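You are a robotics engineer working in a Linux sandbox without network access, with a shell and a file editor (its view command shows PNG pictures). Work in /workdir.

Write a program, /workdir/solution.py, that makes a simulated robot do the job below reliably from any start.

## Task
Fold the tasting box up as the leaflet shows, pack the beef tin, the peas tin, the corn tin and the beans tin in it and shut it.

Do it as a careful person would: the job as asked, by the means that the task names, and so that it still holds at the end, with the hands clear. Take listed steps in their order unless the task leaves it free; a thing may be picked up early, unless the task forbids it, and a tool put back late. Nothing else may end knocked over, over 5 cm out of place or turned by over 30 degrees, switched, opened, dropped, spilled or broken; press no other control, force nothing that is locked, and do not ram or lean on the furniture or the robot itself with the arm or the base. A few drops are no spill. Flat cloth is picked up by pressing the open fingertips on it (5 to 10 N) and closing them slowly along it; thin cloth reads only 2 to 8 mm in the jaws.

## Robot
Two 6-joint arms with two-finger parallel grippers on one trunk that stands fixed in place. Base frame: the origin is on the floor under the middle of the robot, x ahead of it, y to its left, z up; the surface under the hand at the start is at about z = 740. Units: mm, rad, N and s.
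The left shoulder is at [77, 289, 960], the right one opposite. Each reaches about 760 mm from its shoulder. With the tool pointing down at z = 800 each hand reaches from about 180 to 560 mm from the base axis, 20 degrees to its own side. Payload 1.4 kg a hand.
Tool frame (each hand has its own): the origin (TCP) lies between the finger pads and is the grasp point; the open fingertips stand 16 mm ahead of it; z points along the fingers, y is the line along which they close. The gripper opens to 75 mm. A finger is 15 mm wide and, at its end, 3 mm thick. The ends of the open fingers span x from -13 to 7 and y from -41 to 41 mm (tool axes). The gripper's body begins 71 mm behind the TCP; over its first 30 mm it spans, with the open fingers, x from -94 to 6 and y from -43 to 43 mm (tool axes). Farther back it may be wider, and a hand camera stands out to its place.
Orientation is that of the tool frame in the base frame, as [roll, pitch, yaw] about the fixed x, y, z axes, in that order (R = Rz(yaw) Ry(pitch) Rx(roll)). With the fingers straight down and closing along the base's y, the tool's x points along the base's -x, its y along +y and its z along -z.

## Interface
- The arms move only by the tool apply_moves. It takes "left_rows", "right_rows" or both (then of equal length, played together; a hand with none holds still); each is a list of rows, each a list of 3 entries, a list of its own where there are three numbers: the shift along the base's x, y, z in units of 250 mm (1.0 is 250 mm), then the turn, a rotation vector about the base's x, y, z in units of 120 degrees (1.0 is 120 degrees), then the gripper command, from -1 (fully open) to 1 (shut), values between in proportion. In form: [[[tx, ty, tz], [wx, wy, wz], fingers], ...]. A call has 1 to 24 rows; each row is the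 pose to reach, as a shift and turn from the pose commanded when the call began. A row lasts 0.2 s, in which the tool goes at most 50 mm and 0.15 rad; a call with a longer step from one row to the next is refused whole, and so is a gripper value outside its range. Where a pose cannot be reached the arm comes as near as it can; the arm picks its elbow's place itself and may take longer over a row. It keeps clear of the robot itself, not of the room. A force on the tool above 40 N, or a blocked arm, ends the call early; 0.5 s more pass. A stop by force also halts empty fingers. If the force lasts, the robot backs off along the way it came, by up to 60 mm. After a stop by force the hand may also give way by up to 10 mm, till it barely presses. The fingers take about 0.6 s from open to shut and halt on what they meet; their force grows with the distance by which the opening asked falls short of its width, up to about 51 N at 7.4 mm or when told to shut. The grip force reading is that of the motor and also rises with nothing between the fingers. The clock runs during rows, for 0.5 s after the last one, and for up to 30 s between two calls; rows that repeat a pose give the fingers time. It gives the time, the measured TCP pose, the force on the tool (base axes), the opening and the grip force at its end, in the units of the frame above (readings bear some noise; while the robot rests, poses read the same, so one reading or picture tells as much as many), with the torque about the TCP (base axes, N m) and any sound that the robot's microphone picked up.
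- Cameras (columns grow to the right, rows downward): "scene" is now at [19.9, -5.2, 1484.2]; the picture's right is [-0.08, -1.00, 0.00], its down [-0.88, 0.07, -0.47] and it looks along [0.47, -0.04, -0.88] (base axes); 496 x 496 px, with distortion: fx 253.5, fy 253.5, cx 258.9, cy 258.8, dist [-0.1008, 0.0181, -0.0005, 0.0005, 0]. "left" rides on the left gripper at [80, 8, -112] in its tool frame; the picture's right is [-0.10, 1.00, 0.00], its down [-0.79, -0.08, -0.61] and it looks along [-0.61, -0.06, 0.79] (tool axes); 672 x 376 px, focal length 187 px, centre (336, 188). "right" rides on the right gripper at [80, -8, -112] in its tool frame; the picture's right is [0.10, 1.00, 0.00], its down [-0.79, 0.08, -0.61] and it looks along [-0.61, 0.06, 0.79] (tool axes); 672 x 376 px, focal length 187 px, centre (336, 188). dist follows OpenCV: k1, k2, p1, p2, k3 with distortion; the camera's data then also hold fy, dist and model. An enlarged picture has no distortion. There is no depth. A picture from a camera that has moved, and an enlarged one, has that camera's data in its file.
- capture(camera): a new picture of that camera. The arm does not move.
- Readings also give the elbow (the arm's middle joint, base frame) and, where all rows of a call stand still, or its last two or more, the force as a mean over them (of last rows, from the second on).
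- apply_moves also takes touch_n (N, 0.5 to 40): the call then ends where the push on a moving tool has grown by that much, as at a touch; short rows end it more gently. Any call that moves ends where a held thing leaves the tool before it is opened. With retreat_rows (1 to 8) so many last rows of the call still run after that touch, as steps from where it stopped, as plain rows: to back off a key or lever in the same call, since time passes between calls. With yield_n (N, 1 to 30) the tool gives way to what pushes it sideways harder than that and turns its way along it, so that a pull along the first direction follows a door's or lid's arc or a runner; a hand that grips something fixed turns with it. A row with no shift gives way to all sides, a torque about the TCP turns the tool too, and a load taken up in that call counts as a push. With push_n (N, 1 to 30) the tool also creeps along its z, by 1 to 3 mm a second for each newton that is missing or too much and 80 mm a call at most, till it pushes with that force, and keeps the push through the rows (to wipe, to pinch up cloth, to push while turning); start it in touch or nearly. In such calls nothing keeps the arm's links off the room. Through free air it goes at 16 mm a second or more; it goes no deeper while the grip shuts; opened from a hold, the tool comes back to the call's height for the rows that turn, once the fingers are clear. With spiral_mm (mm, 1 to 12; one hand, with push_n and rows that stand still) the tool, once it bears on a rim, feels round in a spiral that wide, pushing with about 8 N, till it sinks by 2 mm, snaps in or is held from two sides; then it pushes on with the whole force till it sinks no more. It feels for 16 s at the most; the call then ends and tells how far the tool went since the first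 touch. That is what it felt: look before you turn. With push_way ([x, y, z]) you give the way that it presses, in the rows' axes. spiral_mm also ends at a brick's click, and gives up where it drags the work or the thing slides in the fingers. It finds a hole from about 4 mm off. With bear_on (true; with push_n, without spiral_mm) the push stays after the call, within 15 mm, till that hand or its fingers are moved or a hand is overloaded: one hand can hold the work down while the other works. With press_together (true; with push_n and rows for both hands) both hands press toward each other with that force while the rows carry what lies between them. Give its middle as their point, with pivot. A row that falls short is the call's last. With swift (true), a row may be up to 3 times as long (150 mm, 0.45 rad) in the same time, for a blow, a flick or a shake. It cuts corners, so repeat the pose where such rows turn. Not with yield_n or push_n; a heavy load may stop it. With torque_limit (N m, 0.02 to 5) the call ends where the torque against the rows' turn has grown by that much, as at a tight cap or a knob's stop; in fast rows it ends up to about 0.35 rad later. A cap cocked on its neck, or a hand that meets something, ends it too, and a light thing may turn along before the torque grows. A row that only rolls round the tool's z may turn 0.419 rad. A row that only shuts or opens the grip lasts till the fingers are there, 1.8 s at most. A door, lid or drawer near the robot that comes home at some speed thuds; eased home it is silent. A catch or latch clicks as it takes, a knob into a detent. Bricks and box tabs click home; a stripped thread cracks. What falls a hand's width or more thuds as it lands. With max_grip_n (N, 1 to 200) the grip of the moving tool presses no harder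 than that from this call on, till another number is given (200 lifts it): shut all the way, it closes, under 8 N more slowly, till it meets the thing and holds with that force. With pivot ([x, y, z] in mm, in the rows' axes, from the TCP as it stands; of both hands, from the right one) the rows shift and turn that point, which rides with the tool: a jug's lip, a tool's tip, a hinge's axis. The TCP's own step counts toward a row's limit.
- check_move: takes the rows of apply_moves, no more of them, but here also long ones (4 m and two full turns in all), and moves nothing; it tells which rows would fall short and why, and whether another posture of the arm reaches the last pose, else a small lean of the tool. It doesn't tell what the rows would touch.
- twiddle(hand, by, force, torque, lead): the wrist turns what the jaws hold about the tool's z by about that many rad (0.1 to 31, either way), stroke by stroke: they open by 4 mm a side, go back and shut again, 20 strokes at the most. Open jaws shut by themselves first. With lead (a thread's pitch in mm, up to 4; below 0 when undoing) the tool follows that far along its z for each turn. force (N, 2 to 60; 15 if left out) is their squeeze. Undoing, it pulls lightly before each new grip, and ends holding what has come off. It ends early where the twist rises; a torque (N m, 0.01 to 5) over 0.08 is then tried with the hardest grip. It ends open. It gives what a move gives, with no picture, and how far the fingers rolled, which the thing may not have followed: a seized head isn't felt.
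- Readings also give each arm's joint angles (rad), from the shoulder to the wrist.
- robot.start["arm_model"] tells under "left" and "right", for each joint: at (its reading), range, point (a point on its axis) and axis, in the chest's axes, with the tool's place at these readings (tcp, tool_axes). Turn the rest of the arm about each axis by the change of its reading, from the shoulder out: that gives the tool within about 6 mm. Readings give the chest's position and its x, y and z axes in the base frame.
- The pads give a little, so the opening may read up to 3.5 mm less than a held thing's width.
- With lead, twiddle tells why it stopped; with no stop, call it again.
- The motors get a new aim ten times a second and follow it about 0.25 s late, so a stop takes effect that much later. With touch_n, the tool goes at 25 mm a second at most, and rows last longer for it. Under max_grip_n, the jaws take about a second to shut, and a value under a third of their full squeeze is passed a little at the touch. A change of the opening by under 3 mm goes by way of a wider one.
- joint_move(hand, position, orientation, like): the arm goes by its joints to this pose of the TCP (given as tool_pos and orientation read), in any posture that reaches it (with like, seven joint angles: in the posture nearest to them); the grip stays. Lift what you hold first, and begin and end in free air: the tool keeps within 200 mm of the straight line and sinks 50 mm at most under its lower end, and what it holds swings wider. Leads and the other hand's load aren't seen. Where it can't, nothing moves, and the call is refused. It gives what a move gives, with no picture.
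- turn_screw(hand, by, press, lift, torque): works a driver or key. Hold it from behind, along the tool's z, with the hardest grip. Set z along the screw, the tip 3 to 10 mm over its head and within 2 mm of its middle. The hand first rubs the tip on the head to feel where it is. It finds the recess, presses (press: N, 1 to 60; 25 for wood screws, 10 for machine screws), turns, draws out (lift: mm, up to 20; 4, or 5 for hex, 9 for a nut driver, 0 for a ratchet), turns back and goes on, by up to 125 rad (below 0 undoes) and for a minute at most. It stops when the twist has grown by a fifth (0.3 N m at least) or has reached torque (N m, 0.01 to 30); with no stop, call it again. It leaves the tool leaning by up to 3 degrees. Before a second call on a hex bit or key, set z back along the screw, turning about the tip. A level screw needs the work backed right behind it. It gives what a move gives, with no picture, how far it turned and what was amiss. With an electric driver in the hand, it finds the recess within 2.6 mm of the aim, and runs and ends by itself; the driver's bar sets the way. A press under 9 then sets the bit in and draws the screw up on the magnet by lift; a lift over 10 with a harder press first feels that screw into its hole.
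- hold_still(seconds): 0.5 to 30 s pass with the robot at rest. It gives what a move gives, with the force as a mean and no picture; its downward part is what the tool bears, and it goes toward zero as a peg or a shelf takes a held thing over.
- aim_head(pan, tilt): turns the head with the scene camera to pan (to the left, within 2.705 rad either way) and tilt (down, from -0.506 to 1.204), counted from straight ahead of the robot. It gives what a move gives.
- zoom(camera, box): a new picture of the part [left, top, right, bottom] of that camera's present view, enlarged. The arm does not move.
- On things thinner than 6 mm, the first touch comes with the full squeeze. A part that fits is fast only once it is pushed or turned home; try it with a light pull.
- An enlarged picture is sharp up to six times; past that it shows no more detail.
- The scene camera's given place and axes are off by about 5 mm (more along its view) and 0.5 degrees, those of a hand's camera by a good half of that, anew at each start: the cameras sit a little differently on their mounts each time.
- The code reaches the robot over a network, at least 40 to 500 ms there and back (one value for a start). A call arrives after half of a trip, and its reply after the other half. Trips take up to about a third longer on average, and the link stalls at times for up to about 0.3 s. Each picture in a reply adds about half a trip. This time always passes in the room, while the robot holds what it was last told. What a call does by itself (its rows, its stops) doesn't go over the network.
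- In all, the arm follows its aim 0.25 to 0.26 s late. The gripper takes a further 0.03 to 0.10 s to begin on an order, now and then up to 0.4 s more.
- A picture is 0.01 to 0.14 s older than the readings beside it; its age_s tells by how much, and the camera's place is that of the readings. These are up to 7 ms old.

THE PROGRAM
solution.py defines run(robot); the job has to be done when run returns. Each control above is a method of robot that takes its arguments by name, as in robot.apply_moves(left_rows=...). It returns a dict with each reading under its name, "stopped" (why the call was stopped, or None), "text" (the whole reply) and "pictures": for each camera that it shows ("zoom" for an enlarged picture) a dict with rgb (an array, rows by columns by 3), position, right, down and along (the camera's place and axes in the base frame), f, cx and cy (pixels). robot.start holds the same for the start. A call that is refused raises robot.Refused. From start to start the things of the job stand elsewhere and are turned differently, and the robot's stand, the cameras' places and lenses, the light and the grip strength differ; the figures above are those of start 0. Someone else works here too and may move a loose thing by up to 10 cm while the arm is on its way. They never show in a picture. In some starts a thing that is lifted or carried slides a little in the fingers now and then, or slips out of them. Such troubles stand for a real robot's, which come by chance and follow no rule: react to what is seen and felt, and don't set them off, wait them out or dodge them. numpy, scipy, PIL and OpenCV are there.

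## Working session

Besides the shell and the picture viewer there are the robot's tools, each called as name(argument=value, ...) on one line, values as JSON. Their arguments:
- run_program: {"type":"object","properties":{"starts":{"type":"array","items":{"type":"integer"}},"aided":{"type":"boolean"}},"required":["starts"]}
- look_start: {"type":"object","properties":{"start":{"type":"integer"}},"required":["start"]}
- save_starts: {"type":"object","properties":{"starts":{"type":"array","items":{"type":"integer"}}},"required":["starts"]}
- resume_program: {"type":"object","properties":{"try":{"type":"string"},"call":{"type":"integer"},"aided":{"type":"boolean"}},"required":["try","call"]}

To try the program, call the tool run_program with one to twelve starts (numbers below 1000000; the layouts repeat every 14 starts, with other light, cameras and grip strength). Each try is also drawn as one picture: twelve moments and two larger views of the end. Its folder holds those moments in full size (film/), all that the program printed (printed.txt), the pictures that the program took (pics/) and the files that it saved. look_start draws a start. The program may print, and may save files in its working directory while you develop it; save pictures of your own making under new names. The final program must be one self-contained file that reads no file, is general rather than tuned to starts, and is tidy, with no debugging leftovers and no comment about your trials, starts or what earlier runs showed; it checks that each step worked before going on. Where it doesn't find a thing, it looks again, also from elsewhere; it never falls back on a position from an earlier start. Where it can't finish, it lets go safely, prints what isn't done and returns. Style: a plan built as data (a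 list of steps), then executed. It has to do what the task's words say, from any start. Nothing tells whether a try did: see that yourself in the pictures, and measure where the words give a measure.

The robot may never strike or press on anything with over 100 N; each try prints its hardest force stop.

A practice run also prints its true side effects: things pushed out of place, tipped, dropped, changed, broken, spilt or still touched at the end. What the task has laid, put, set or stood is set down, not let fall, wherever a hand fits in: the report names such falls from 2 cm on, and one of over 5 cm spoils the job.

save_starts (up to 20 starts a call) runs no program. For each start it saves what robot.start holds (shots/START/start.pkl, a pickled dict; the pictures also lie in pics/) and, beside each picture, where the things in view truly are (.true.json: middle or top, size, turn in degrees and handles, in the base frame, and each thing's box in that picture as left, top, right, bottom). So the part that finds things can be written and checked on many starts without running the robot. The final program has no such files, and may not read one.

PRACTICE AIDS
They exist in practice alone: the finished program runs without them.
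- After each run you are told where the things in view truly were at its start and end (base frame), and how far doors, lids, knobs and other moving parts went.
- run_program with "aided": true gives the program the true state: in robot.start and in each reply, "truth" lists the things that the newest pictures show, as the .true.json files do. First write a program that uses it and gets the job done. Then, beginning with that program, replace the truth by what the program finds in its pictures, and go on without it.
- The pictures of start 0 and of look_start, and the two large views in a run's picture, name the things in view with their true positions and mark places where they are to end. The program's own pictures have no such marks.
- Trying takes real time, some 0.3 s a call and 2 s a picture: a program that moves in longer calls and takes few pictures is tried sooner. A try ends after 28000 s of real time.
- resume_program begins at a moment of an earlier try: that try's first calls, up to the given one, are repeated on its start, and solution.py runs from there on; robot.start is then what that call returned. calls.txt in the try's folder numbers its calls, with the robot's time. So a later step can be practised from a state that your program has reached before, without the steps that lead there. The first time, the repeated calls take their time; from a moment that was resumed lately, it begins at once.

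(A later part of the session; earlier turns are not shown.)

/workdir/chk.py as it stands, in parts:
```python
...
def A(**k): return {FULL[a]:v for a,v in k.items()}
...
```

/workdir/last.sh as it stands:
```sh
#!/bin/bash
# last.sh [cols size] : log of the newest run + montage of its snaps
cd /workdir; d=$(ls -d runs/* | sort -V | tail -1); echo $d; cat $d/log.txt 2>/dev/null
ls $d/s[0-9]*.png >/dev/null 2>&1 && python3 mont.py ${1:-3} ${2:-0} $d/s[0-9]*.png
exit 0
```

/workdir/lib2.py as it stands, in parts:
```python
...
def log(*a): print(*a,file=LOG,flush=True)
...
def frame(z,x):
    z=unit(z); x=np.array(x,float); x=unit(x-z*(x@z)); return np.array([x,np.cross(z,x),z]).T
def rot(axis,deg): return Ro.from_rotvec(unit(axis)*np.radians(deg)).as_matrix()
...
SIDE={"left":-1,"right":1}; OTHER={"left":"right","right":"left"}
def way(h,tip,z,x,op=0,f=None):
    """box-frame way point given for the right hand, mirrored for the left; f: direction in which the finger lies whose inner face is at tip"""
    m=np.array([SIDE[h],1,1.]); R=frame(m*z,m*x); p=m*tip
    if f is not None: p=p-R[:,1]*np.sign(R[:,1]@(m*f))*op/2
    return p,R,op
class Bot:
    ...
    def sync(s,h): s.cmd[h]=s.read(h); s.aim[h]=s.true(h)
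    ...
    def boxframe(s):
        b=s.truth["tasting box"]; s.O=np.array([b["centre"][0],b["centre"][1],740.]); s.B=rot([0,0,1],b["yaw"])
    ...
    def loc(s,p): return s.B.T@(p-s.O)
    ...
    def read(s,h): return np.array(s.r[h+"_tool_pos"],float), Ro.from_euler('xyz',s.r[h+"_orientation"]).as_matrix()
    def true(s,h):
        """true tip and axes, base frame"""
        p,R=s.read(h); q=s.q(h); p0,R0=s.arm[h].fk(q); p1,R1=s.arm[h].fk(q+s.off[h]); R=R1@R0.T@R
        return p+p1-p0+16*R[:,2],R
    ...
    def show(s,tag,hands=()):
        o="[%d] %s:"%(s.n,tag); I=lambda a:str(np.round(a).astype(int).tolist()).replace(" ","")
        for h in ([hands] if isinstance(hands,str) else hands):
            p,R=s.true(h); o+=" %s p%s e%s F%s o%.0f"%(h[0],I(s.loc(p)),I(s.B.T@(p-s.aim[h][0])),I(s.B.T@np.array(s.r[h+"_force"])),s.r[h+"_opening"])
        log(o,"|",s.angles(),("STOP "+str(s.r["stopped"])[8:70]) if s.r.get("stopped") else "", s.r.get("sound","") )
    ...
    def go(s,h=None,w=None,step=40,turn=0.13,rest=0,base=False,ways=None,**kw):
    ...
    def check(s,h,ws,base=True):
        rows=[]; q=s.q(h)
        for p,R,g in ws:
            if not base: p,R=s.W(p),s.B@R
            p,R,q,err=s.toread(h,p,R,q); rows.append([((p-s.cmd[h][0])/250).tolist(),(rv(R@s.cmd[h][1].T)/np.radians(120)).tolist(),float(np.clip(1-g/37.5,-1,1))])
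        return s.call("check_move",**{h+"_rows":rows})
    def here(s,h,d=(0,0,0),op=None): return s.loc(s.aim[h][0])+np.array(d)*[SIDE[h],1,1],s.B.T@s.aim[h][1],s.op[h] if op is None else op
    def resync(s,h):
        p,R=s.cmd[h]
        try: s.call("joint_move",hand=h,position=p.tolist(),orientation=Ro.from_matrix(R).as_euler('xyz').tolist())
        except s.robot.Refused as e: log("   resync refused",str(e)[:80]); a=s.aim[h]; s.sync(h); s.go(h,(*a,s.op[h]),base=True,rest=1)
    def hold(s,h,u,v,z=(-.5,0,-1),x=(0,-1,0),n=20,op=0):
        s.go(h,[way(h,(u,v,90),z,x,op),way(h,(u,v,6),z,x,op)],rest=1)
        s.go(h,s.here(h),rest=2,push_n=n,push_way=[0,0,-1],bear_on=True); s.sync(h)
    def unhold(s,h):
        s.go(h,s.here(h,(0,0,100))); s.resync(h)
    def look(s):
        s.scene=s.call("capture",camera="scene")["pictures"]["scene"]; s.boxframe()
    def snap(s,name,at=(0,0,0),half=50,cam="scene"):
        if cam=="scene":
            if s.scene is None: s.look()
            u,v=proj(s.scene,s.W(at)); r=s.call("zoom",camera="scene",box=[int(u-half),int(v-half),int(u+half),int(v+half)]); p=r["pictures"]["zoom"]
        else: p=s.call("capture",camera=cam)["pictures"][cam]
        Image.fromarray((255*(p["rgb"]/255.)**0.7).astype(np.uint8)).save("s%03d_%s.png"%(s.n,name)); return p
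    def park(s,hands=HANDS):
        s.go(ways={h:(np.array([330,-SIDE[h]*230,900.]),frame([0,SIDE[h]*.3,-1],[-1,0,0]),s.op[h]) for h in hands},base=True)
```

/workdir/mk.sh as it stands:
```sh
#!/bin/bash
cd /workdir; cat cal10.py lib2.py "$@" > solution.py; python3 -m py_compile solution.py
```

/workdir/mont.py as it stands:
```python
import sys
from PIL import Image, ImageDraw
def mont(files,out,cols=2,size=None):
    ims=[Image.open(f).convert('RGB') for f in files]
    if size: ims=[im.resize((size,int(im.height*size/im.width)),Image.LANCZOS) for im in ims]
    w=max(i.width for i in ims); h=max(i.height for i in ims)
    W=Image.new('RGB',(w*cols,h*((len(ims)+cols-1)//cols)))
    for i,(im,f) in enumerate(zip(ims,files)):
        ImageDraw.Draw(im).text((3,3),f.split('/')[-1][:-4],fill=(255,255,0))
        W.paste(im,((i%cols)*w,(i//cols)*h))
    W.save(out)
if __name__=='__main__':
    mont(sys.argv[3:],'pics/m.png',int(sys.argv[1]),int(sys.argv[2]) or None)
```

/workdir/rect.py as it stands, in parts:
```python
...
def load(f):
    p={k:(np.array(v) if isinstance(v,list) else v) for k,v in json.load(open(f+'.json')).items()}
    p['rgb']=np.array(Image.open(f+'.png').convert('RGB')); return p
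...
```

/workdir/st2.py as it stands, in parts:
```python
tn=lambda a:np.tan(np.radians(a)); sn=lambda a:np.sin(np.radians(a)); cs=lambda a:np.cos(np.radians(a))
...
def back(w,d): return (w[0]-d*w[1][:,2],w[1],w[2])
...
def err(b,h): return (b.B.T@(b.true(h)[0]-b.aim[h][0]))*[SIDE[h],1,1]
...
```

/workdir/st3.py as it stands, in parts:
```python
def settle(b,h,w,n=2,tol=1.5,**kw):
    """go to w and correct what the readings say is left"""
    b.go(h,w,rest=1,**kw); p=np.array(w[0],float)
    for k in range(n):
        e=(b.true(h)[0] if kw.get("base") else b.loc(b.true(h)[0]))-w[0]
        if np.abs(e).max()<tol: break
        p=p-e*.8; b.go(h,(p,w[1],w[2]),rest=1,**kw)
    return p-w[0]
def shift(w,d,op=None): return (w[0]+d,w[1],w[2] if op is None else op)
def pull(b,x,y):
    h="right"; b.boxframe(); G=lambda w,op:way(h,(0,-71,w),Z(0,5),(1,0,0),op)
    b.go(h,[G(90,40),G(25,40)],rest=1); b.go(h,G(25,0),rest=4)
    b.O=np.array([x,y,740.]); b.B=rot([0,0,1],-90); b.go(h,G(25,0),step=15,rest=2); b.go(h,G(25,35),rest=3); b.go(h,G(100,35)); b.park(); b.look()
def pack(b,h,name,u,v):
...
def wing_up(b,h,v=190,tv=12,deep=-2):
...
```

resume_program(try="041_start10", call=221, aided=true)

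```text
start 10: the program ran to its end; ended at 327 s after 11 calls; force stops 0; side effects: none; picture: runs/042_start10/film.png
truly, at the start (base frame, mm): tasting box middle [403.0, 40.0, 741.0], turned -86.0 degrees; beef tin middle [214.0, 257.0, 750.0], turned 88.0 degrees; tasting box inside top [405.0, 40.0, 743.0], turned -86.0 degrees; peas tin middle [488.0, 292.0, 750.0], turned 14.0 degrees; corn tin middle [229.0, -272.0, 750.0], turned -59.0 degrees; beans tin middle [345.0, -193.0, 750.0], turned -159.0 degrees; tasting box right front ear middle [311.0, -77.0, 741.0], turned to -0.0 degrees (shut 90.0, open 0.0); tasting box right side middle [410.0, -70.0, 741.0], turned to 0.0 degrees (shut 90.0, open 0.0); tasting box left front ear middle [296.0, 143.0, 741.0], turned to -0.0 degrees (shut 90.0, open 0.0); tasting box right back ear middle [507.0, -63.0, 741.0], turned to 0.0 degrees (shut 90.0, open 0.0); tasting box left side middle [396.0, 150.0, 741.0], turned to 0.0 degrees (shut 90.0, open 0.0); tasting box front wall middle [306.0, 33.0, 741.0], turned to -0.0 degrees (shut 90.0, open 0.0); tasting box wall top middle [279.0, 31.0, 741.0], turned to -0.0 degrees (shut 90.0, open 0.0); tasting box inner wall middle [252.0, 30.0, 741.0], turned to 0.0 degrees (shut 90.0, open 0.0); tasting box back wall middle [501.0, 46.0, 741.0], turned to -0.0 degrees (shut 90.0, open 0.0); tasting box left back ear middle [493.0, 156.0, 741.0], turned to 0.0 degrees (shut 90.0, open 0.0)
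truly, at the end (base frame, mm): tasting box middle [333.0, 11.0, 741.0], turned -88.0 degrees; beef tin middle [214.0, 257.0, 750.0], turned 88.0 degrees; tasting box inside top [334.0, 11.0, 743.0], turned -88.0 degrees; peas tin middle [358.0, 52.0, 753.0], turned -88.0 degrees; corn tin middle [307.0, -26.0, 753.0], turned 92.0 degrees; beans tin middle [373.0, -26.0, 753.0], turned -87.0 degrees; tasting box left side middle [329.0, 97.0, 765.0], turned to 89.9 degrees (shut 90.0, open 0.0); tasting box right side middle [336.0, -76.0, 765.0], turned to 90.0 degrees (shut 90.0, open 0.0); tasting box left back ear middle [401.0, 73.0, 765.0], turned to 89.8 degrees (shut 90.0, open 0.0); tasting box right back ear middle [406.0, -47.0, 765.0], turned to 88.3 degrees (shut 90.0, open 0.0); tasting box wall top middle [262.0, 8.0, 788.0], turned to 91.6 degrees (shut 90.0, open 0.0); tasting box inner wall middle [266.0, 8.0, 765.0], turned to 87.6 degrees (shut 90.0, open 0.0); tasting box front wall middle [258.0, 8.0, 765.0], turned to 89.4 degrees (shut 90.0, open 0.0); tasting box left lid wing middle [522.0, 117.0, 742.0], turned to 0.0 degrees (shut 90.0, open 0.0); tasting box back wall middle [430.0, 14.0, 741.0], turned to 0.0 degrees (shut 90.0, open 0.0); tasting box right lid wing middle [529.0, -82.0, 742.0], turned to 0.0 degrees (shut 90.0, open 0.0)
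truly, parts that move: tasting box right front ear turns from 90 (shut) to 0 (open) degrees: -0 at the start, -0 to -0 on the way, -0 at the end; tasting box right side turns from 90 (shut) to 0 (open) degrees: 0 at the start, 0 to 90 on the way, 90 at the end; tasting box left front ear turns from 90 (shut) to 0 (open) degrees: -0 at the start, -0 to -0 on the way, -0 at the end; tasting box right back ear turns from 90 (shut) to 0 (open) degrees: 0 at the start, 0 to 93.6 on the way, 88.3 at the end; tasting box left side turns from 90 (shut) to 0 (open) degrees: 0 at the start, 0 to 90 on the way, 89.9 at the end; tasting box front wall turns from 90 (shut) to 0 (open) degrees: -0 at the start, -0 to 89.5 on the way, 89.4 at the end; tasting box wall top turns from 90 (shut) to 0 (open) degrees: -0 at the start, -0 to 92.8 on the way, 91.6 at the end; tasting box inner wall turns from 90 (shut) to 0 (open) degrees: 0 at the start, 0 to 87.8 on the way, 87.6 at the end
```

```bash
cd /workdir && ./last.sh 2 | cut -c1-420
```

```text
runs/042_start10
88 -30 [ 0.   0.5 -0.9] [ 86.  55. 243.  57. 192. -68.] 0 left hand would fall short: row 4, 5 (row 4: the arm would meet the robot's body; short by 5.0 mm and 0.052 rad; no clear posture reaches the last pose from here; it does with the tool turned by [0.0, 0.227, 0.122] rad about the base axes)
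88 -15 [ 0.   0.3 -1. ] [ 72.  30. 261.  40. 177. -87.] 0 left hand would fall short: row 5 (row 5: the arm would meet the robot's body; short by 73.0 mm and 0.0 rad; no clear posture reaches the last pose from here; it does with the tool turned by [0.0, 0.262, 0.052] rad about the base axes)
88 0 [ 0.  0. -1.] [  52.   10.  274.   30.  157. -109.] 0 left hand would fall short: row 5 (row 5: the arm would meet the robot's body; short by 57.0 mm and 0.0 rad; no clear posture reaches the last pose from here; it does with the tool turned by [0.0, 0.262, -0.017] rad about the base axes)
88 15 [-0.  -0.3 -1. ] [  24.   -0.  282.   27.  131. -136.] 0 left hand would fall short: row 5 (row 5: the arm would meet the robot's body; short by 54.0 mm and 0.0 rad; no clear posture reaches the last pose from here; it does with the tool turned by [0.0, 0.244, -0.07] rad about the base axes)
88 30 [-0.  -0.5 -0.9] [  -6.    6.  281.   33.  105. -169.] 0 left hand would fall short: row 5 (row 5: the arm would meet the robot's body; short by 57.0 mm and 0.0 rad; no clear posture reaches the last pose from here; it does with the tool turned by [0.0, 0.227, -0.14] rad about the base axes)
268 -30 [-0.  -0.5 -0.9] [-50.  44. 267.  32. 113.  97.] 0 left hand would fall short: row 5 (row 5: the arm would meet the robot's body; short by 83.0 mm and 0.017 rad; no clear posture reaches the last pose from here; it does with the tool turned by [-0.175, 0.157, -0.105] rad about the base axes)
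268 -15 [-0.  -0.3 -1. ] [-29.  19. 278.  26. 132. 124.] 0 left hand would fall short: row 5 (row 5: the arm would meet the robot's body; short by 68.0 mm and 0.0 rad; no clear posture reaches the last pose from here; it does with the tool turned by [-0.175, 0.175, -0.052] rad about the base axes)
268 0 [ 0.  0. -1.] [ -1.   3. 282.  29. 157. 153.] 0 left hand would fall short: row 5 (row 5: the arm would meet the robot's body; short by 51.0 mm and 0.0 rad; no clear posture reaches the last pose from here; it does with the tool turned by [-0.175, 0.192, -0.017] rad about the base axes)
268 15 [ 0.   0.3 -1. ] [ 30.   4. 277.  40. 182. 184.] 0 left hand would fall short: row 5 (row 5: the arm would meet the robot's body; short by 58.0 mm and 0.0 rad; no clear posture reaches the last pose from here; it does with the tool turned by [-0.175, 0.192, 0.035] rad about the base axes)
268 30 [ 0.   0.5 -0.9] [ 56.  20. 265.  57. 202. 206.] 21 left hand would fall short: row 4, 5 (row 4: joint 6 at its end (1 is at the shoulder); short by 5.0 mm and 0.07 rad; no clear posture reaches the last pose from here; it does with the tool turned by [-0.175, 0.175, 0.087] rad about the base axes)
['stopped', 'text', 'left hand would fall short', 'truth', 'pictures']
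```

```bash
cd /workdir
python3 - <<'E'
import json,numpy as np
for s in range(14):
    T={t['name']:t for t in json.load(open(f'/workdir/shots/{s}/pics/000_scene.true.json'))['things']}
    b=T['tasting box']; o="%2d box(%3d,%4d,%3d)"%(s,b['centre'][0],b['centre'][1],b['yaw']+90)
    for n in('beef','peas','corn','beans'):
        t=T.get(n+' tin'); o+=" %s(%3d,%4d,%3d)"%(n,t['centre'][0],t['centre'][1],t['yaw']%180) if t else " %s(   unseen   )"%n
    print(o)
E
cat top.py | head -30
```

```text
 0 box(467, -88,-34) beef(390, 220, 71) peas(533, 219,160) corn(274,-228, 41) beans(407,-279, 22)
 1 box(331, -46,  2) beef(201, 180,  2) peas(455, 154,141) corn(505,-322, 18) beans(352,-255,107)
 2 box(469,  47, 17) beef(424, 276, 39) peas(556, 457,115) corn(488,-162, 54) beans(650,-127,118)
 3 box(362,  69, -6) beef(397, 423,166) peas(481, 334,156) corn(393,-199, 69) beans(522,-176,173)
 4 box(457, -46,-35) beef(292, 147,108) peas(520, 190, 34) corn(252,-255, 31) beans(458,-276, 83)
 5 box(408, -23,-12) beef(224, 186, 76) peas(476, 233,138) corn(229,-258,144) beans(447,-228, 74)
 6 box(378,  -6, 26) beef(325, 197,116) peas(478, 287, 38) corn(330,-266,105) beans(504,-197,150)
 7 box(300,  17, 16) beef(255, 240, 15) peas(360, 355, 27) corn(300,-200,150) beans(518,-156, 48)
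 8 box(424,  60,-30) beef(556, 295,  4) peas(413, 386, 16) corn(317,-182, 77) beans(485,-217,159)
 9 box(453, 103, 11) beef(384, 313, 84) peas(579, 364, 95) corn(381,-211,140) beans(677,-217,119)
10 box(403,  40,  4) beef(214, 257, 88) peas(488, 292, 14) corn(229,-272,121) beans(345,-193, 21)
11 box(395,  39,  8) beef(345, 294,150) peas(326, 390,149) corn(265,-170, 70) beans(465,-142,  1)
12 box(359, -40,-32) beef(302, 225,123) peas(208, 166,160) corn(252,-241,148) beans(357,-262,116)
13 box(389, 119,-15) beef(508, 312, 40) peas(366, 428,  6) corn(270,-157, 98) beans(354,-122,  0)
exec(open('chk.py').read())
import json
ims=[]
for s in range(14):
    st=pickle.load(open(f'shots/{s}/start.pkl','rb')); p=st['pictures']['scene']
    X,Y=np.meshgrid(np.arange(900,100,-2.5),np.arange(550,-550,-2.5),indexing='ij')
    uv=proj(p,np.stack([X,Y,np.full_like(X,740)],-1)).astype(np.float32)
    im=cv2.remap(p['rgb'],uv[...,0],uv[...,1],cv2.INTER_CUBIC); im=(255*(im/255.)**.7).astype(np.uint8)
    f=lambda x,y:(int((550-y)/2.5),int((900-x)/2.5))
    cv2.rectangle(im,f(455-175,133),f(455+296,-133),(255,0,0),1); cv2.putText(im,str(s),(5,20),0,.7,(255,255,0),2)
    ims.append(im)
ims+=[ims[0]*0]*2
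Image.fromarray(np.vstack([np.hstack(ims[i:i+4]) for i in range(0,16,4)])).save('pics/m.png')
```

```bash
cd /workdir && sed -i 's/455-175/400-175/; s/455+296/400+296/' top.py && python3 top.py
```

```text
(no output)
```

View /workdir/pics/m.png

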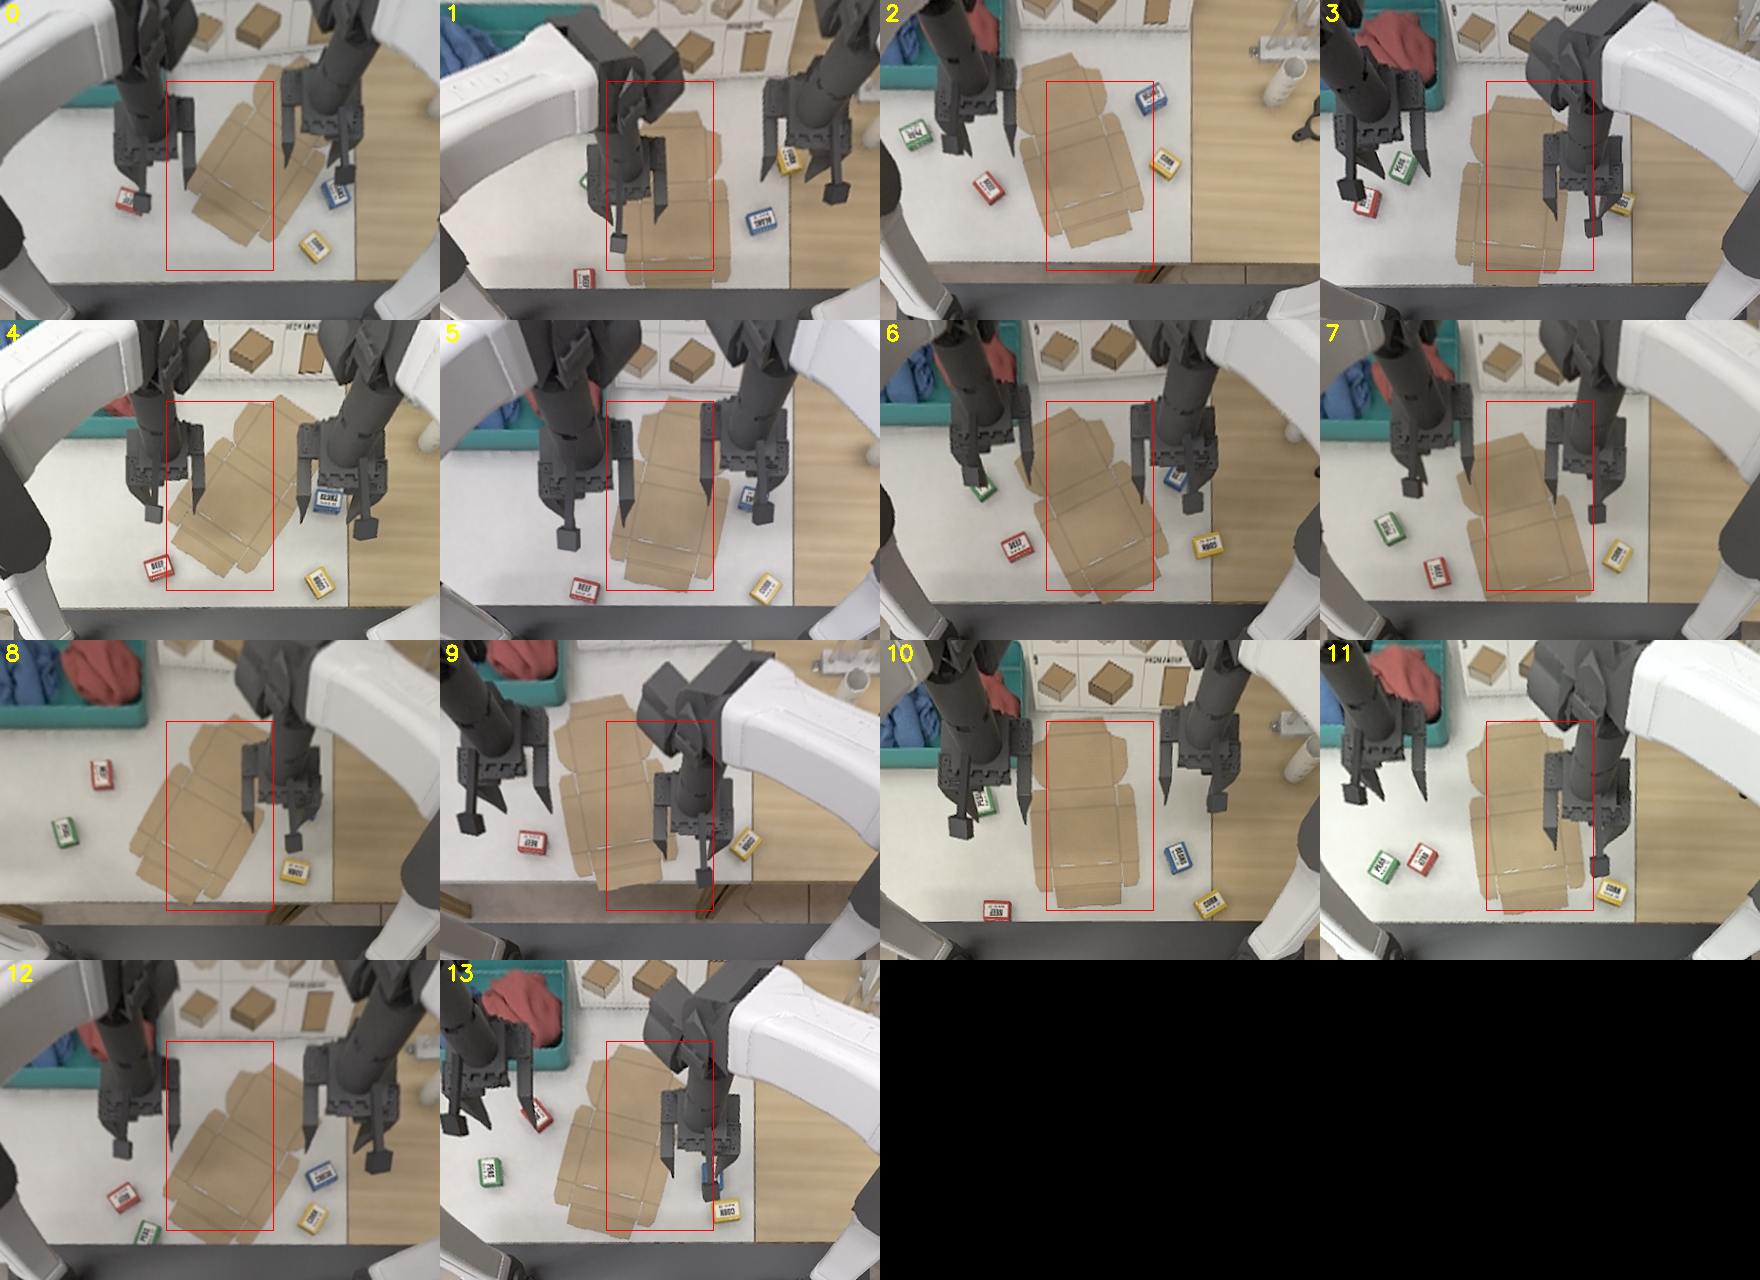

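```bash
cd /workdir && cat >> st3.py <<'E'
def drag(b,h,a,c,top=760):
    sh=np.array([77,-SIDE[h]*289.]); 
    def pose(p,z,az):
        d=np.array(p)-sh; r=np.linalg.norm(d); d=np.r_[d/r,0]; t=np.interp(r,[130,230,410,600],[-25,0,0,35])
        return np.r_[p,z],frame(d*tn(t)-[0,0,1],rot([0,0,1],az*SIDE[h])@-d),0
    for az in (0,45,90,-45,-90):
        ws=[pose(a,top+60,az),pose(a,top,az),pose(c,top,az)]; r=b.check(h,ws); log(az,r["text"][:110])
        if h+" hand would fall short" not in r: break
    b.go(h,[ws[0],pose(a,top+8,az)],base=True,rest=1)
    b.go(h,pose(a,top+8,az),base=True,rest=2,push_n=5,push_way=[0,0,-1]); b.show("on",h)
    b.go(h,pose(c,top+8,az),base=True,step=10,rest=2,push_n=5,push_way=[0,0,-1]); b.show("dragged",h)
    b.go(h,pose(c,top+90,az),base=True); b.resync(h); b.park([h]); b.look()
E
cat > e14.py <<'E'
def run(robot):
    b=Bot(robot); b.n=221; b.look(); b.only=["LBE","RBE"]
    drag(b,"left",(214,257),(330,250)); log(b.truth["beef tin"])
    pack(b,"left","beef tin",36,-27); b.show("packed")
    for h in ("right","left"): wing_up(b,h)
    b.only=None; b.show("wings done"); b.snap("box",(0,80,0),half=60)
E
./mk.sh st2.py st3.py e14.py
```

```text
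(no output)
```

resume_program(try="041_start10", call=221, aided=true)

```text
start 10: the program ran to its end; ended at 450 s after 88 calls; force stops 0; side effects: none; picture: runs/043_start10/film.png
truly, at the start (base frame, mm): tasting box middle [403.0, 40.0, 741.0], turned -86.0 degrees; beef tin middle [214.0, 257.0, 750.0], turned 88.0 degrees; tasting box inside top [405.0, 40.0, 743.0], turned -86.0 degrees; peas tin middle [488.0, 292.0, 750.0], turned 14.0 degrees; corn tin middle [229.0, -272.0, 750.0], turned -59.0 degrees; beans tin middle [345.0, -193.0, 750.0], turned -159.0 degrees; tasting box right front ear middle [311.0, -77.0, 741.0], turned to -0.0 degrees (shut 90.0, open 0.0); tasting box right side middle [410.0, -70.0, 741.0], turned to 0.0 degrees (shut 90.0, open 0.0); tasting box left front ear middle [296.0, 143.0, 741.0], turned to -0.0 degrees (shut 90.0, open 0.0); tasting box right back ear middle [507.0, -63.0, 741.0], turned to 0.0 degrees (shut 90.0, open 0.0); tasting box left side middle [396.0, 150.0, 741.0], turned to 0.0 degrees (shut 90.0, open 0.0); tasting box front wall middle [306.0, 33.0, 741.0], turned to -0.0 degrees (shut 90.0, open 0.0); tasting box wall top middle [279.0, 31.0, 741.0], turned to -0.0 degrees (shut 90.0, open 0.0); tasting box inner wall middle [252.0, 30.0, 741.0], turned to 0.0 degrees (shut 90.0, open 0.0); tasting box back wall middle [501.0, 46.0, 741.0], turned to -0.0 degrees (shut 90.0, open 0.0); tasting box left back ear middle [493.0, 156.0, 741.0], turned to 0.0 degrees (shut 90.0, open 0.0)
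truly, at the end (base frame, mm): tasting box middle [334.0, 11.0, 741.0], turned -88.0 degrees; beef tin middle [308.0, 51.0, 753.0], turned 92.0 degrees; tasting box inside top [336.0, 11.0, 743.0], turned -88.0 degrees; peas tin middle [368.0, 55.0, 753.0], turned -87.0 degrees; corn tin middle [308.0, -26.0, 753.0], turned 93.0 degrees; beans tin middle [375.0, -25.0, 753.0], turned -86.0 degrees; tasting box left side middle [330.0, 98.0, 765.0], turned to 89.8 degrees (shut 90.0, open 0.0); tasting box right side middle [337.0, -75.0, 765.0], turned to 89.9 degrees (shut 90.0, open 0.0); tasting box left back ear middle [402.0, 74.0, 765.0], turned to 89.7 degrees (shut 90.0, open 0.0); tasting box right back ear middle [408.0, -46.0, 765.0], turned to 88.2 degrees (shut 90.0, open 0.0); tasting box wall top middle [263.0, 8.0, 788.0], turned to 91.5 degrees (shut 90.0, open 0.0); tasting box inner wall middle [267.0, 8.0, 765.0], turned to 87.7 degrees (shut 90.0, open 0.0); tasting box front wall middle [260.0, 8.0, 765.0], turned to 89.4 degrees (shut 90.0, open 0.0); tasting box left lid wing middle [524.0, 100.0, 759.0], turned to 92.3 degrees (shut 90.0, open 0.0); tasting box back wall middle [432.0, 15.0, 741.0], turned to -0.0 degrees (shut 90.0, open 0.0); tasting box right lid wing middle [531.0, -80.0, 747.0], turned to 16.6 degrees (shut 90.0, open 0.0)
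truly, parts that move: tasting box right front ear turns from 90 (shut) to 0 (open) degrees: -0 at the start, -0 to -0 on the way, -0 at the end; tasting box right side turns from 90 (shut) to 0 (open) degrees: 0 at the start, 0 to 90 on the way, 89.9 at the end; tasting box left front ear turns from 90 (shut) to 0 (open) degrees: -0 at the start, -0 to -0 on the way, -0 at the end; tasting box right back ear turns from 90 (shut) to 0 (open) degrees: 0 at the start, 0 to 88.3 on the way, 88.2 at the end; tasting box left side turns from 90 (shut) to 0 (open) degrees: 0 at the start, 0 to 89.9 on the way, 89.8 at the end; tasting box front wall turns from 90 (shut) to 0 (open) degrees: -0 at the start, -0 to 89.4 on the way, 89.4 at the end; tasting box wall top turns from 90 (shut) to 0 (open) degrees: -0 at the start, -0 to 91.6 on the way, 91.5 at the end; tasting box inner wall turns from 90 (shut) to 0 (open) degrees: 0 at the start, 0 to 87.7 on the way, 87.7 at the end
```

```bash
cd /workdir && ./last.sh 2 | cut -c1-200
```

```text
runs/043_start10
0 every row is in reach
[225] on: l p[-249,-113,23] e[1,-3,-5] F[0,0,2] o0 | LBE=90 RBE=88 box[0 0 1] y-88 t0  
[226] dragged: l p[-245,-32,18] e[-6,-38,-10] F[0,-4,12] o0 | LBE=90 RBE=88 box[0 0 1] y-88 t0  
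{'name': 'beef tin', 'centre': [299.0, 253.0, 750.0], 'size': [66.0, 52.0, 20.0], 'yaw': 92.0, 'tilt': 0, 'foot_top_z': [740.0, 760.0]}
[235] grasp: l p[-244,-26,11] e[0,-2,0] F[1,0,0] o51 | LBE=90 RBE=88 box[0 0 1] y-88 t0  
  dF -3.8
[240] set: l p[-38,-29,19] e[-1,-2,9] F[2,-3,18] o51 | LBE=90 RBE=88 box[0 0 1] y-88 t0  
   beef tin [-40.9 -24.6  13. ] 91.0
[244] packed: | LBE=90 RBE=88 box[0 0 1] y-88 t0  
[254] lift 27: r p[26,185,40] e[5,-5,-3] F[0,1,-1] o75 | RLW=6 box[0 0 1] y-88 t0  
[256] off: | RLW=6 box[0 0 1] y-88 t0  
[263] lift 27: r p[66,189,32] e[45,-1,-11] F[9,1,3] o75 | RLW=44 box[0 0 1] y-88 t0  
[265] off: | RLW=20 box[0 0 1] y-88 t0  
[268] over: r p[111,187,5] e[59,-3,-10] F[20,-2,6] o0 | RLW=10 box[-1  1  2] y-88 t0  
[269] press: r p[111,187,0] e[59,-3,-8] F[21,-6,9] o0 | RLW=3 box[-1  1  2] y-88 t0  
[270] press: r p[112,186,-1] e[60,-4,-3] F[22,-5,17] o0 | RLW=3 box[-1  1  1] y-88 t0  
[271] press: r p[112,186,-3] e[60,-4,1] F[21,-3,22] o0 | RLW=2 box[-1  1  1] y-88 t0  
[272] off: | RLW=17 box[-1  1  1] y-88 t0  
[286] lift 27: l p[-26,188,39] e[-5,-2,-4] F[0,0,-1] o75 | LLW=7 box[0 1 2] y-88 t0  
[288] off: | LLW=7 box[0 1 2] y-88 t0  
[295] lift 27: l p[-68,188,30] e[-47,-2,-12] F[-12,-1,4] o75 | LLW=47 box[0 1 2] y-88 t0  
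[297] off: | LLW=35 box[0 1 2] y-88 t0  
[300] over: l p[-59,190,17] e[-7,0,2] F[-4,-6,2] o0 | LLW=148 box[0 0 2] y-88 t0  
[301] press: l p[-57,190,12] e[-5,0,4] F[-2,0,4] o0 | LLW=158 box[0 0 2] y-88 t0  
[302] press: l p[-55,190,6] e[-3,0,4] F[-2,-2,5] o0 | LLW=170 box[0 0 2] y-88 t0  
[303] press: l p[-55,189,4] e[-3,-1,8] F[-6,-4,11] o0 | LLW=172 box[0 0 1] y-88 t0  
[304] off: | LLW=92 box[0 0 2] y-88 t0  
[308] wings done: | FW=89 IW=88 LBE=90 LLW=92 LS=90 RBE=88 RLW=17 RS=90 WT=92 box[0 0 1] y-88 t0  
```

```bash
cd /workdir
cat > t4.py <<'E'
exec(open('chk.py').read())
tn=lambda a:np.tan(np.radians(a)); sn=lambda a:np.sin(np.radians(a)); cs=lambda a:np.cos(np.radians(a))
def Z(tu,tv=0): return (-tn(tu),tn(tv),-1)
base=dict(RS=90,LS=90,RFE=90,LFE=90,RBE=90,LBE=90,FW=90,WT=90,IW=90,RLW=92,LLW=92)
def lidpt(bw,la,s,d=0):
    th=bw+la; return 74+47*cs(bw)+s*cs(th)-d*sn(th), 1.5+47*sn(bw)+s*sn(th)+d*cs(th)
O=(335,10)
print("wing lift")
for bw,t in((0,20),(30,25),(60,35),(90,45)):
    v,w=lidpt(bw,0,94,18); check("right",way("right",(82,v,w),Z(0,t),(0,-1,0),3),A(**base,BW=bw),str((bw,t)),lim=5,O=O)
print("tuck grasp")
for bw,t,u,lean in((48,20,30,0),(70,15,30,0),(88,5,30,0),(80,40,30,0),(70,60,30,0),(70,80,30,0),(55,70,30,0),(45,65,30,0)):
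    v,w=lidpt(bw,0,141); z=np.array([-sn(lean),cs(lean)*sn(t),-cs(lean)*cs(t)])
    check("right",way("right",(u,v,w),z,(1,0,0),3),A(**base,BW=bw,TF=90+t-bw),str((bw,t,90+t-bw)),lim=5,O=O)
E
python3 t4.py
```

```text
wing lift
(0, 20) [ 82 215  20] IK j4:45  f+1-RLW 0@0-24 f-1-RLW 1@0-8
(30, 25) [ 82 187  88] IK j4:49  f+1-RLW 0@0-20 f-1-RLW 1@0-8
(60, 35) [ 82 129 133] IK j4:62  f+1-RLW 0@0-26 f-1-RLW 1@0-16
(90, 45) [ 82  56 142] IK j3:52  f+1-RLW 0@0-28 f-1-RLW 0@0-20
tuck grasp
(48, 20, 62) [ 30 200 141] IK j4:17  f+1-LID 1@0 f+1-TF 0@0-16 f-1-TF 4@0-38
(70, 15, 35) [ 30 138 178] IK j4:14  f+1-LID 3@0 f+1-TF 0@0-34 f-1-TF 3@0-36
(88, 5, 7) [ 30  81 189] IK j4:4  f+1-LID 5@0 f+1-TF 0@0-34 f-1-TF 1@0-34
(80, 40, 50) [ 30 107 187] IK j4:54  f+1-LID 2@0 f+1-TF 0@0-10 f-1-TF 4@0-36
(70, 60, 80) [ 30 138 178] IK j5:45  f+1-LID 1@0 f+1-TF 0@0-20 f-1-TF 5@0-38
(70, 80, 100) [ 30 138 178] IK j5:35  f+1-LID 0@2 f+1-TF 0@2-20 f-1-TF 5@0-40
(55, 70, 105) [ 30 182 156] IK j5:43  f+1-LID 0@2 f+1-TF 0@2-20 f-1-TF 5@0-42
(45, 65, 110) [ 30 207 134] IK j5:48  f+1-LID 0@2 f+1-TF 0@2-18 f-1-TF 5@2-42
```

```bash
cd /workdir && cat >> st3.py <<'E'
def flap_over(b,h,name,hinge,L,v,tv,goal,holdv):
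    g=OTHER[h]; b.hold(g,28,holdv,z=Z(22,tv)); b.boxframe(); depth=64; op=38
    T=lambda u,w,op=op:way(h,(u,v,w),Z(21,tv),(0,-1,0),op,(1,0,0)); e=hinge+L
    b.go(h,[T(e+12,90),T(e+10,10)])
    for k in range(6):
        b.go(h,[T(e+9,8),T(e+9,-2)],step=8)
        b.go(h,T(e-depth,-2),step=6,push_n=4,push_way=[0,0,-1])
        for w in np.linspace(.2,.72,5)*L:
            b.go(h,T(e-depth,w+1),step=3)
            if err(b,h)[0]<18: break
        b.show("lift %d"%w,h)
        if err(b,h)[0]>=18: break
        b.go(h,T(e+10,35)); b.resync(h); b.show("off")
    else: raise SystemExit
    r=.68*L
    for a in (90,120,145): b.go(h,T(hinge+r*cs(a)-20*sn(a),1.5+r*sn(a)+4*cs(a),op-(a-90)/3),step=8); b.show("a%d"%a,h)
    for k in range(12):
        p,R=b.true(h); p=b.loc(p-R[:,1]*np.sign(R[2,1])*b.r[h+"_opening"]/2)*[SIDE[h],1,1]; a=np.degrees(np.arctan2(p[2]-1.5,p[0]-hinge))%360
        if a>goal: break
        b.go(h,T(hinge-r-5,1.5+r*sn(145)-6-2.5*k,20),step=4)
    b.show("press %.0f"%a,h)
    b.go(h,[T(hinge+(r+3)*cs(a),(r+3)*sn(a),20) for a in(140,115,90,70)]+[T(hinge+25,80,20)]); b.show("off")
    b.unhold(g); b.park(); b.look()
def lidpt(bw,la,s,d=0):
    th=bw+la; return 74+47*cs(bw)+s*cs(th)-d*sn(th), 1.5+47*sn(bw)+s*sn(th)+d*cs(th)
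def tilted(t,lean=0): return np.array([-sn(lean),cs(lean)*sn(t),-cs(lean)*cs(t)])
def lid_up(b):
    h="right"; g="left"; b.only=["BW","LID","RLW","LLW","LF","RBE","LBE"]
    b.go(g,[way(g,(38,-27,90),Z(25),(0,-1,0)),way(g,(38,-27,28),Z(25),(0,-1,0))],rest=1); b.go(g,b.here(g),rest=2,push_n=18,push_way=[0,0,-1],bear_on=True); b.sync(g); b.boxframe()
    G=lambda bw,t,op,d=17:way(h,(82,*lidpt(bw,0,94,d)),tilted(t),(0,-1,0),op)
    b.go(h,[back(G(0,20,30),70)]); d=settle(b,h,back(G(0,20,30),30)); b.go(h,shift(G(0,20,30),d),rest=1); b.go(h,shift(G(0,20,0),d),rest=4); b.show("wing",h)
    for bw,t in((30,25),(60,35),(80,42),(98,45)): b.go(h,[G(bw-10,t,0),G(bw,t,0)],step=15); b.show("bw%d"%bw,h)
    b.go(h,[G(80,42,0),G(65,35,0)],step=15); b.go(h,G(65,35,30),rest=3); b.go(h,back(G(65,35,30),70)); b.show("off",h); b.unhold(g); b.park(); b.look(); b.show("rest")
def tuck(b,th=48):
    h="right"; b.only=["BW","LID","RLW","LLW","LF","RBE","LBE"]
    P=lambda bw,s,t,op,d=0,f=(0,1,0):way(h,(30,*lidpt(bw,0,s,d)),tilted(t),(1,0,0),op,f)
    b.go(h,[back(P(th,178,22,75,-22),70),P(th,178,22,75,-22)],rest=1); b.show("at",h)
    b.go(h,[P(th,168,22,75,-8),P(60,162,20,65),P(75,155,18,50),P(90,150,16,36)],step=15); b.show("up",h)
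    b.go(h,P(90,138,16,36),rest=1); b.go(h,P(90,138,16,0),rest=4); b.show("grasp",h)
    for bw,t in((80,40),(68,62),(55,78)): b.go(h,P(bw,137,t,0),step=12); b.show("t%d"%t,h)
    b.go(h,P(55,137,78,40,f=None),rest=3); b.show("open",h); b.go(h,back(b.here(h),60)); b.go(h,b.here(h,(40,0,40))); b.park(); b.look(); b.show("rest")
E
cat > e14.py <<'E'
def run(robot):
    b=Bot(robot); b.n=308; b.look(); b.only=["RLW"]
    flap_over(b,"right","right lid wing",82,38,190,12,173,190)
    lid_up(b); b.snap("box",(0,80,50),half=60); tuck(b); b.snap("box",(0,80,50),half=60)
E
./mk.sh st2.py st3.py e14.py
```

```text
(no output)
```

resume_program(try="043_start10", call=308, aided=true)

```text
start 10: the program ran to its end; ended at 533 s after 61 calls; force stops 0; side effects: none; picture: runs/044_start10/film.png
truly, at the start (base frame, mm): tasting box middle [403.0, 40.0, 741.0], turned -86.0 degrees; beef tin middle [214.0, 257.0, 750.0], turned 88.0 degrees; tasting box inside top [405.0, 40.0, 743.0], turned -86.0 degrees; peas tin middle [488.0, 292.0, 750.0], turned 14.0 degrees; corn tin middle [229.0, -272.0, 750.0], turned -59.0 degrees; beans tin middle [345.0, -193.0, 750.0], turned -159.0 degrees; tasting box right front ear middle [311.0, -77.0, 741.0], turned to -0.0 degrees (shut 90.0, open 0.0); tasting box right side middle [410.0, -70.0, 741.0], turned to 0.0 degrees (shut 90.0, open 0.0); tasting box left front ear middle [296.0, 143.0, 741.0], turned to -0.0 degrees (shut 90.0, open 0.0); tasting box right back ear middle [507.0, -63.0, 741.0], turned to 0.0 degrees (shut 90.0, open 0.0); tasting box left side middle [396.0, 150.0, 741.0], turned to 0.0 degrees (shut 90.0, open 0.0); tasting box front wall middle [306.0, 33.0, 741.0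], turned to -0.0 degrees (shut 90.0, open 0.0); tasting box wall top middle [279.0, 31.0, 741.0], turned to -0.0 degrees (shut 90.0, open 0.0); tasting box inner wall middle [252.0, 30.0, 741.0], turned to 0.0 degrees (shut 90.0, open 0.0); tasting box back wall middle [501.0, 46.0, 741.0], turned to -0.0 degrees (shut 90.0, open 0.0); tasting box left back ear middle [493.0, 156.0, 741.0], turned to 0.0 degrees (shut 90.0, open 0.0)
truly, at the end (base frame, mm): tasting box middle [332.0, 8.0, 741.0], turned -89.0 degrees; beef tin middle [307.0, 37.0, 753.0], turned 91.0 degrees; tasting box inside top [334.0, 8.0, 743.0], turned -89.0 degrees; peas tin middle [367.0, 51.0, 753.0], turned -89.0 degrees; corn tin middle [305.0, -31.0, 753.0], turned 90.0 degrees; beans tin middle [372.0, -30.0, 753.0], turned -88.0 degrees; tasting box left side middle [330.0, 94.0, 765.0], turned to 89.8 degrees (shut 90.0, open 0.0); tasting box right side middle [334.0, -79.0, 765.0], turned to 89.8 degrees (shut 90.0, open 0.0); tasting box left back ear middle [402.0, 69.0, 765.0], turned to 89.7 degrees (shut 90.0, open 0.0); tasting box left lid wing middle [509.0, 110.0, 799.0], turned to 15.7 degrees (shut 90.0, open 0.0); tasting box right back ear middle [405.0, -51.0, 765.0], turned to 89.1 degrees (shut 90.0, open 0.0); tasting box right lid wing middle [507.0, -71.0, 811.0], turned to 89.5 degrees (shut 90.0, open 0.0); tasting box wall top middle [261.0, 6.0, 788.0], turned to 91.4 degrees (shut 90.0, open 0.0); tasting box inner wall middle [265.0, 6.0, 765.0], turned to 87.7 degrees (shut 90.0, open 0.0); tasting box front wall middle [258.0, 6.0, 765.0], turned to 89.4 degrees (shut 90.0, open 0.0); tasting box back wall middle [427.0, 10.0, 752.0], turned to 27.1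 degrees (shut 90.0, open 0.0)
truly, parts that move: tasting box right front ear turns from 90 (shut) to 0 (open) degrees: -0 at the start, -0 to -0 on the way, -0 at the end; tasting box right side turns from 90 (shut) to 0 (open) degrees: 0 at the start, 0 to 90 on the way, 89.8 at the end; tasting box left front ear turns from 90 (shut) to 0 (open) degrees: -0 at the start, -0 to -0 on the way, -0 at the end; tasting box right back ear turns from 90 (shut) to 0 (open) degrees: 0 at the start, 0 to 89.1 on the way, 89.1 at the end; tasting box left side turns from 90 (shut) to 0 (open) degrees: 0 at the start, 0 to 89.9 on the way, 89.8 at the end; tasting box front wall turns from 90 (shut) to 0 (open) degrees: -0 at the start, -0 to 89.4 on the way, 89.4 at the end; tasting box wall top turns from 90 (shut) to 0 (open) degrees: -0 at the start, -0 to 91.6 on the way, 91.4 at the end; tasting box inner wall turns from 90 (shut) to 0 (open) degrees: 0 at the start, 0 to 87.7 on the way, 87.7 at the end
```

```bash
cd /workdir && ./last.sh 2 500 | cut -c1-200
```

```text
runs/044_start10
[319] lift 27: r p[65,186,31] e[27,-4,-5] F[5,1,1] o38 | RLW=75 box[-1  0  2] y-88 t0  
[320] a90: r p[65,186,31] e[20,-4,-3] F[3,7,0] o38 | RLW=77 box[-1  0  2] y-88 t0  
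[321] a120: r p[59,185,29] e[20,-5,2] F[8,-3,3] o29 | RLW=101 box[-1  0  2] y-88 t0  
[322] a145: r p[50,185,23] e[10,-5,7] F[4,0,4] o24 | RLW=134 box[-1  0  2] y-88 t0  
[331] press 173: r p[45,185,8] e[3,-5,14] F[4,0,13] o20 | RLW=172 box[0 0 1] y-88 t0  
[332] off: | RLW=97 box[0 0 2] y-88 t0  
[344] wing: r p[82,215,18] e[0,-4,7] F[3,-7,0] o3 | LBE=90 RLW=90 box[0 0 1] y-88 t0  
[345] bw30: r p[83,184,85] e[1,-4,-2] F[-3,6,-5] o3 | LBE=90 LID=-2 RBE=88 RLW=90 box[ 1 -1  2] y-88 t0  
[346] bw60: r p[86,124,130] e[4,-6,-3] F[-2,4,-8] o3 | BW=59 LBE=90 LID=-4 RBE=88 RLW=89 box[ 4 -3  3] y-90 t1  
[347] bw80: r p[89,78,144] e[7,-4,1] F[-1,5,-6] o2 | BW=74 LBE=90 LID=-4 RBE=89 RLW=86 box[ 8 -8  6] y-93 t3  
[348] bw98: r p[93,41,147] e[11,3,8] F[1,9,-4] o2 | BW=81 LBE=90 RBE=89 RLW=84 box[ 11 -15   7] y-97 t4  
[351] off: r p[77,79,198] e[-5,1,5] F[0,-1,-1] o30 | BW=27 LBE=90 LID=-1 RBE=89 RLW=90 box[ 3 -2  1] y-89 t0  
[355] rest: | BW=27 LBE=90 LLW=16 RBE=89 RLW=90 box[0 0 1] y-89 t0  
[357] at: r p[30,200,147] e[0,-6,7] F[0,-1,2] o75 | BW=27 LBE=90 LLW=16 LID=-1 RBE=89 RLW=90 box[0 0 1] y-89 t0  
[358] up: r p[32,55,198] e[2,-1,4] F[-4,2,1] o36 | BW=27 LBE=90 LID=-1 RBE=89 RLW=90 box[0 0 1] y-89 t0  
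[360] grasp: r p[31,72,193] e[1,-2,7] F[-1,0,2] o0 | BW=27 LBE=90 LLW=16 LID=-1 RBE=89 RLW=90 box[0 0 1] y-89 t0  
[361] t40: r p[34,97,181] e[4,-9,-1] F[-3,2,0] o0 | BW=27 LBE=90 LLW=16 LID=-1 RBE=89 RLW=90 box[0 0 1] y-89 t0  
[362] t62: r p[32,136,172] e[2,-7,0] F[0,0,1] o0 | BW=27 LBE=90 LLW=16 LID=-1 RBE=89 RLW=90 box[0 0 1] y-89 t0  
[363] t78: r p[30,175,150] e[0,-4,-2] F[2,-2,1] o0 | BW=27 LBE=90 LLW=16 LID=-1 RBE=89 RLW=90 box[0 0 1] y-89 t0  
[364] open: r p[29,177,156] e[-1,-2,4] F[1,-1,2] o40 | BW=27 LBE=90 LLW=16 LID=-1 RBE=89 RLW=90 box[0 0 1] y-89 t0  
[368] rest: | BW=27 LBE=90 LLW=16 RBE=89 RLW=90 box[0 0 1] y-89 t0  
```

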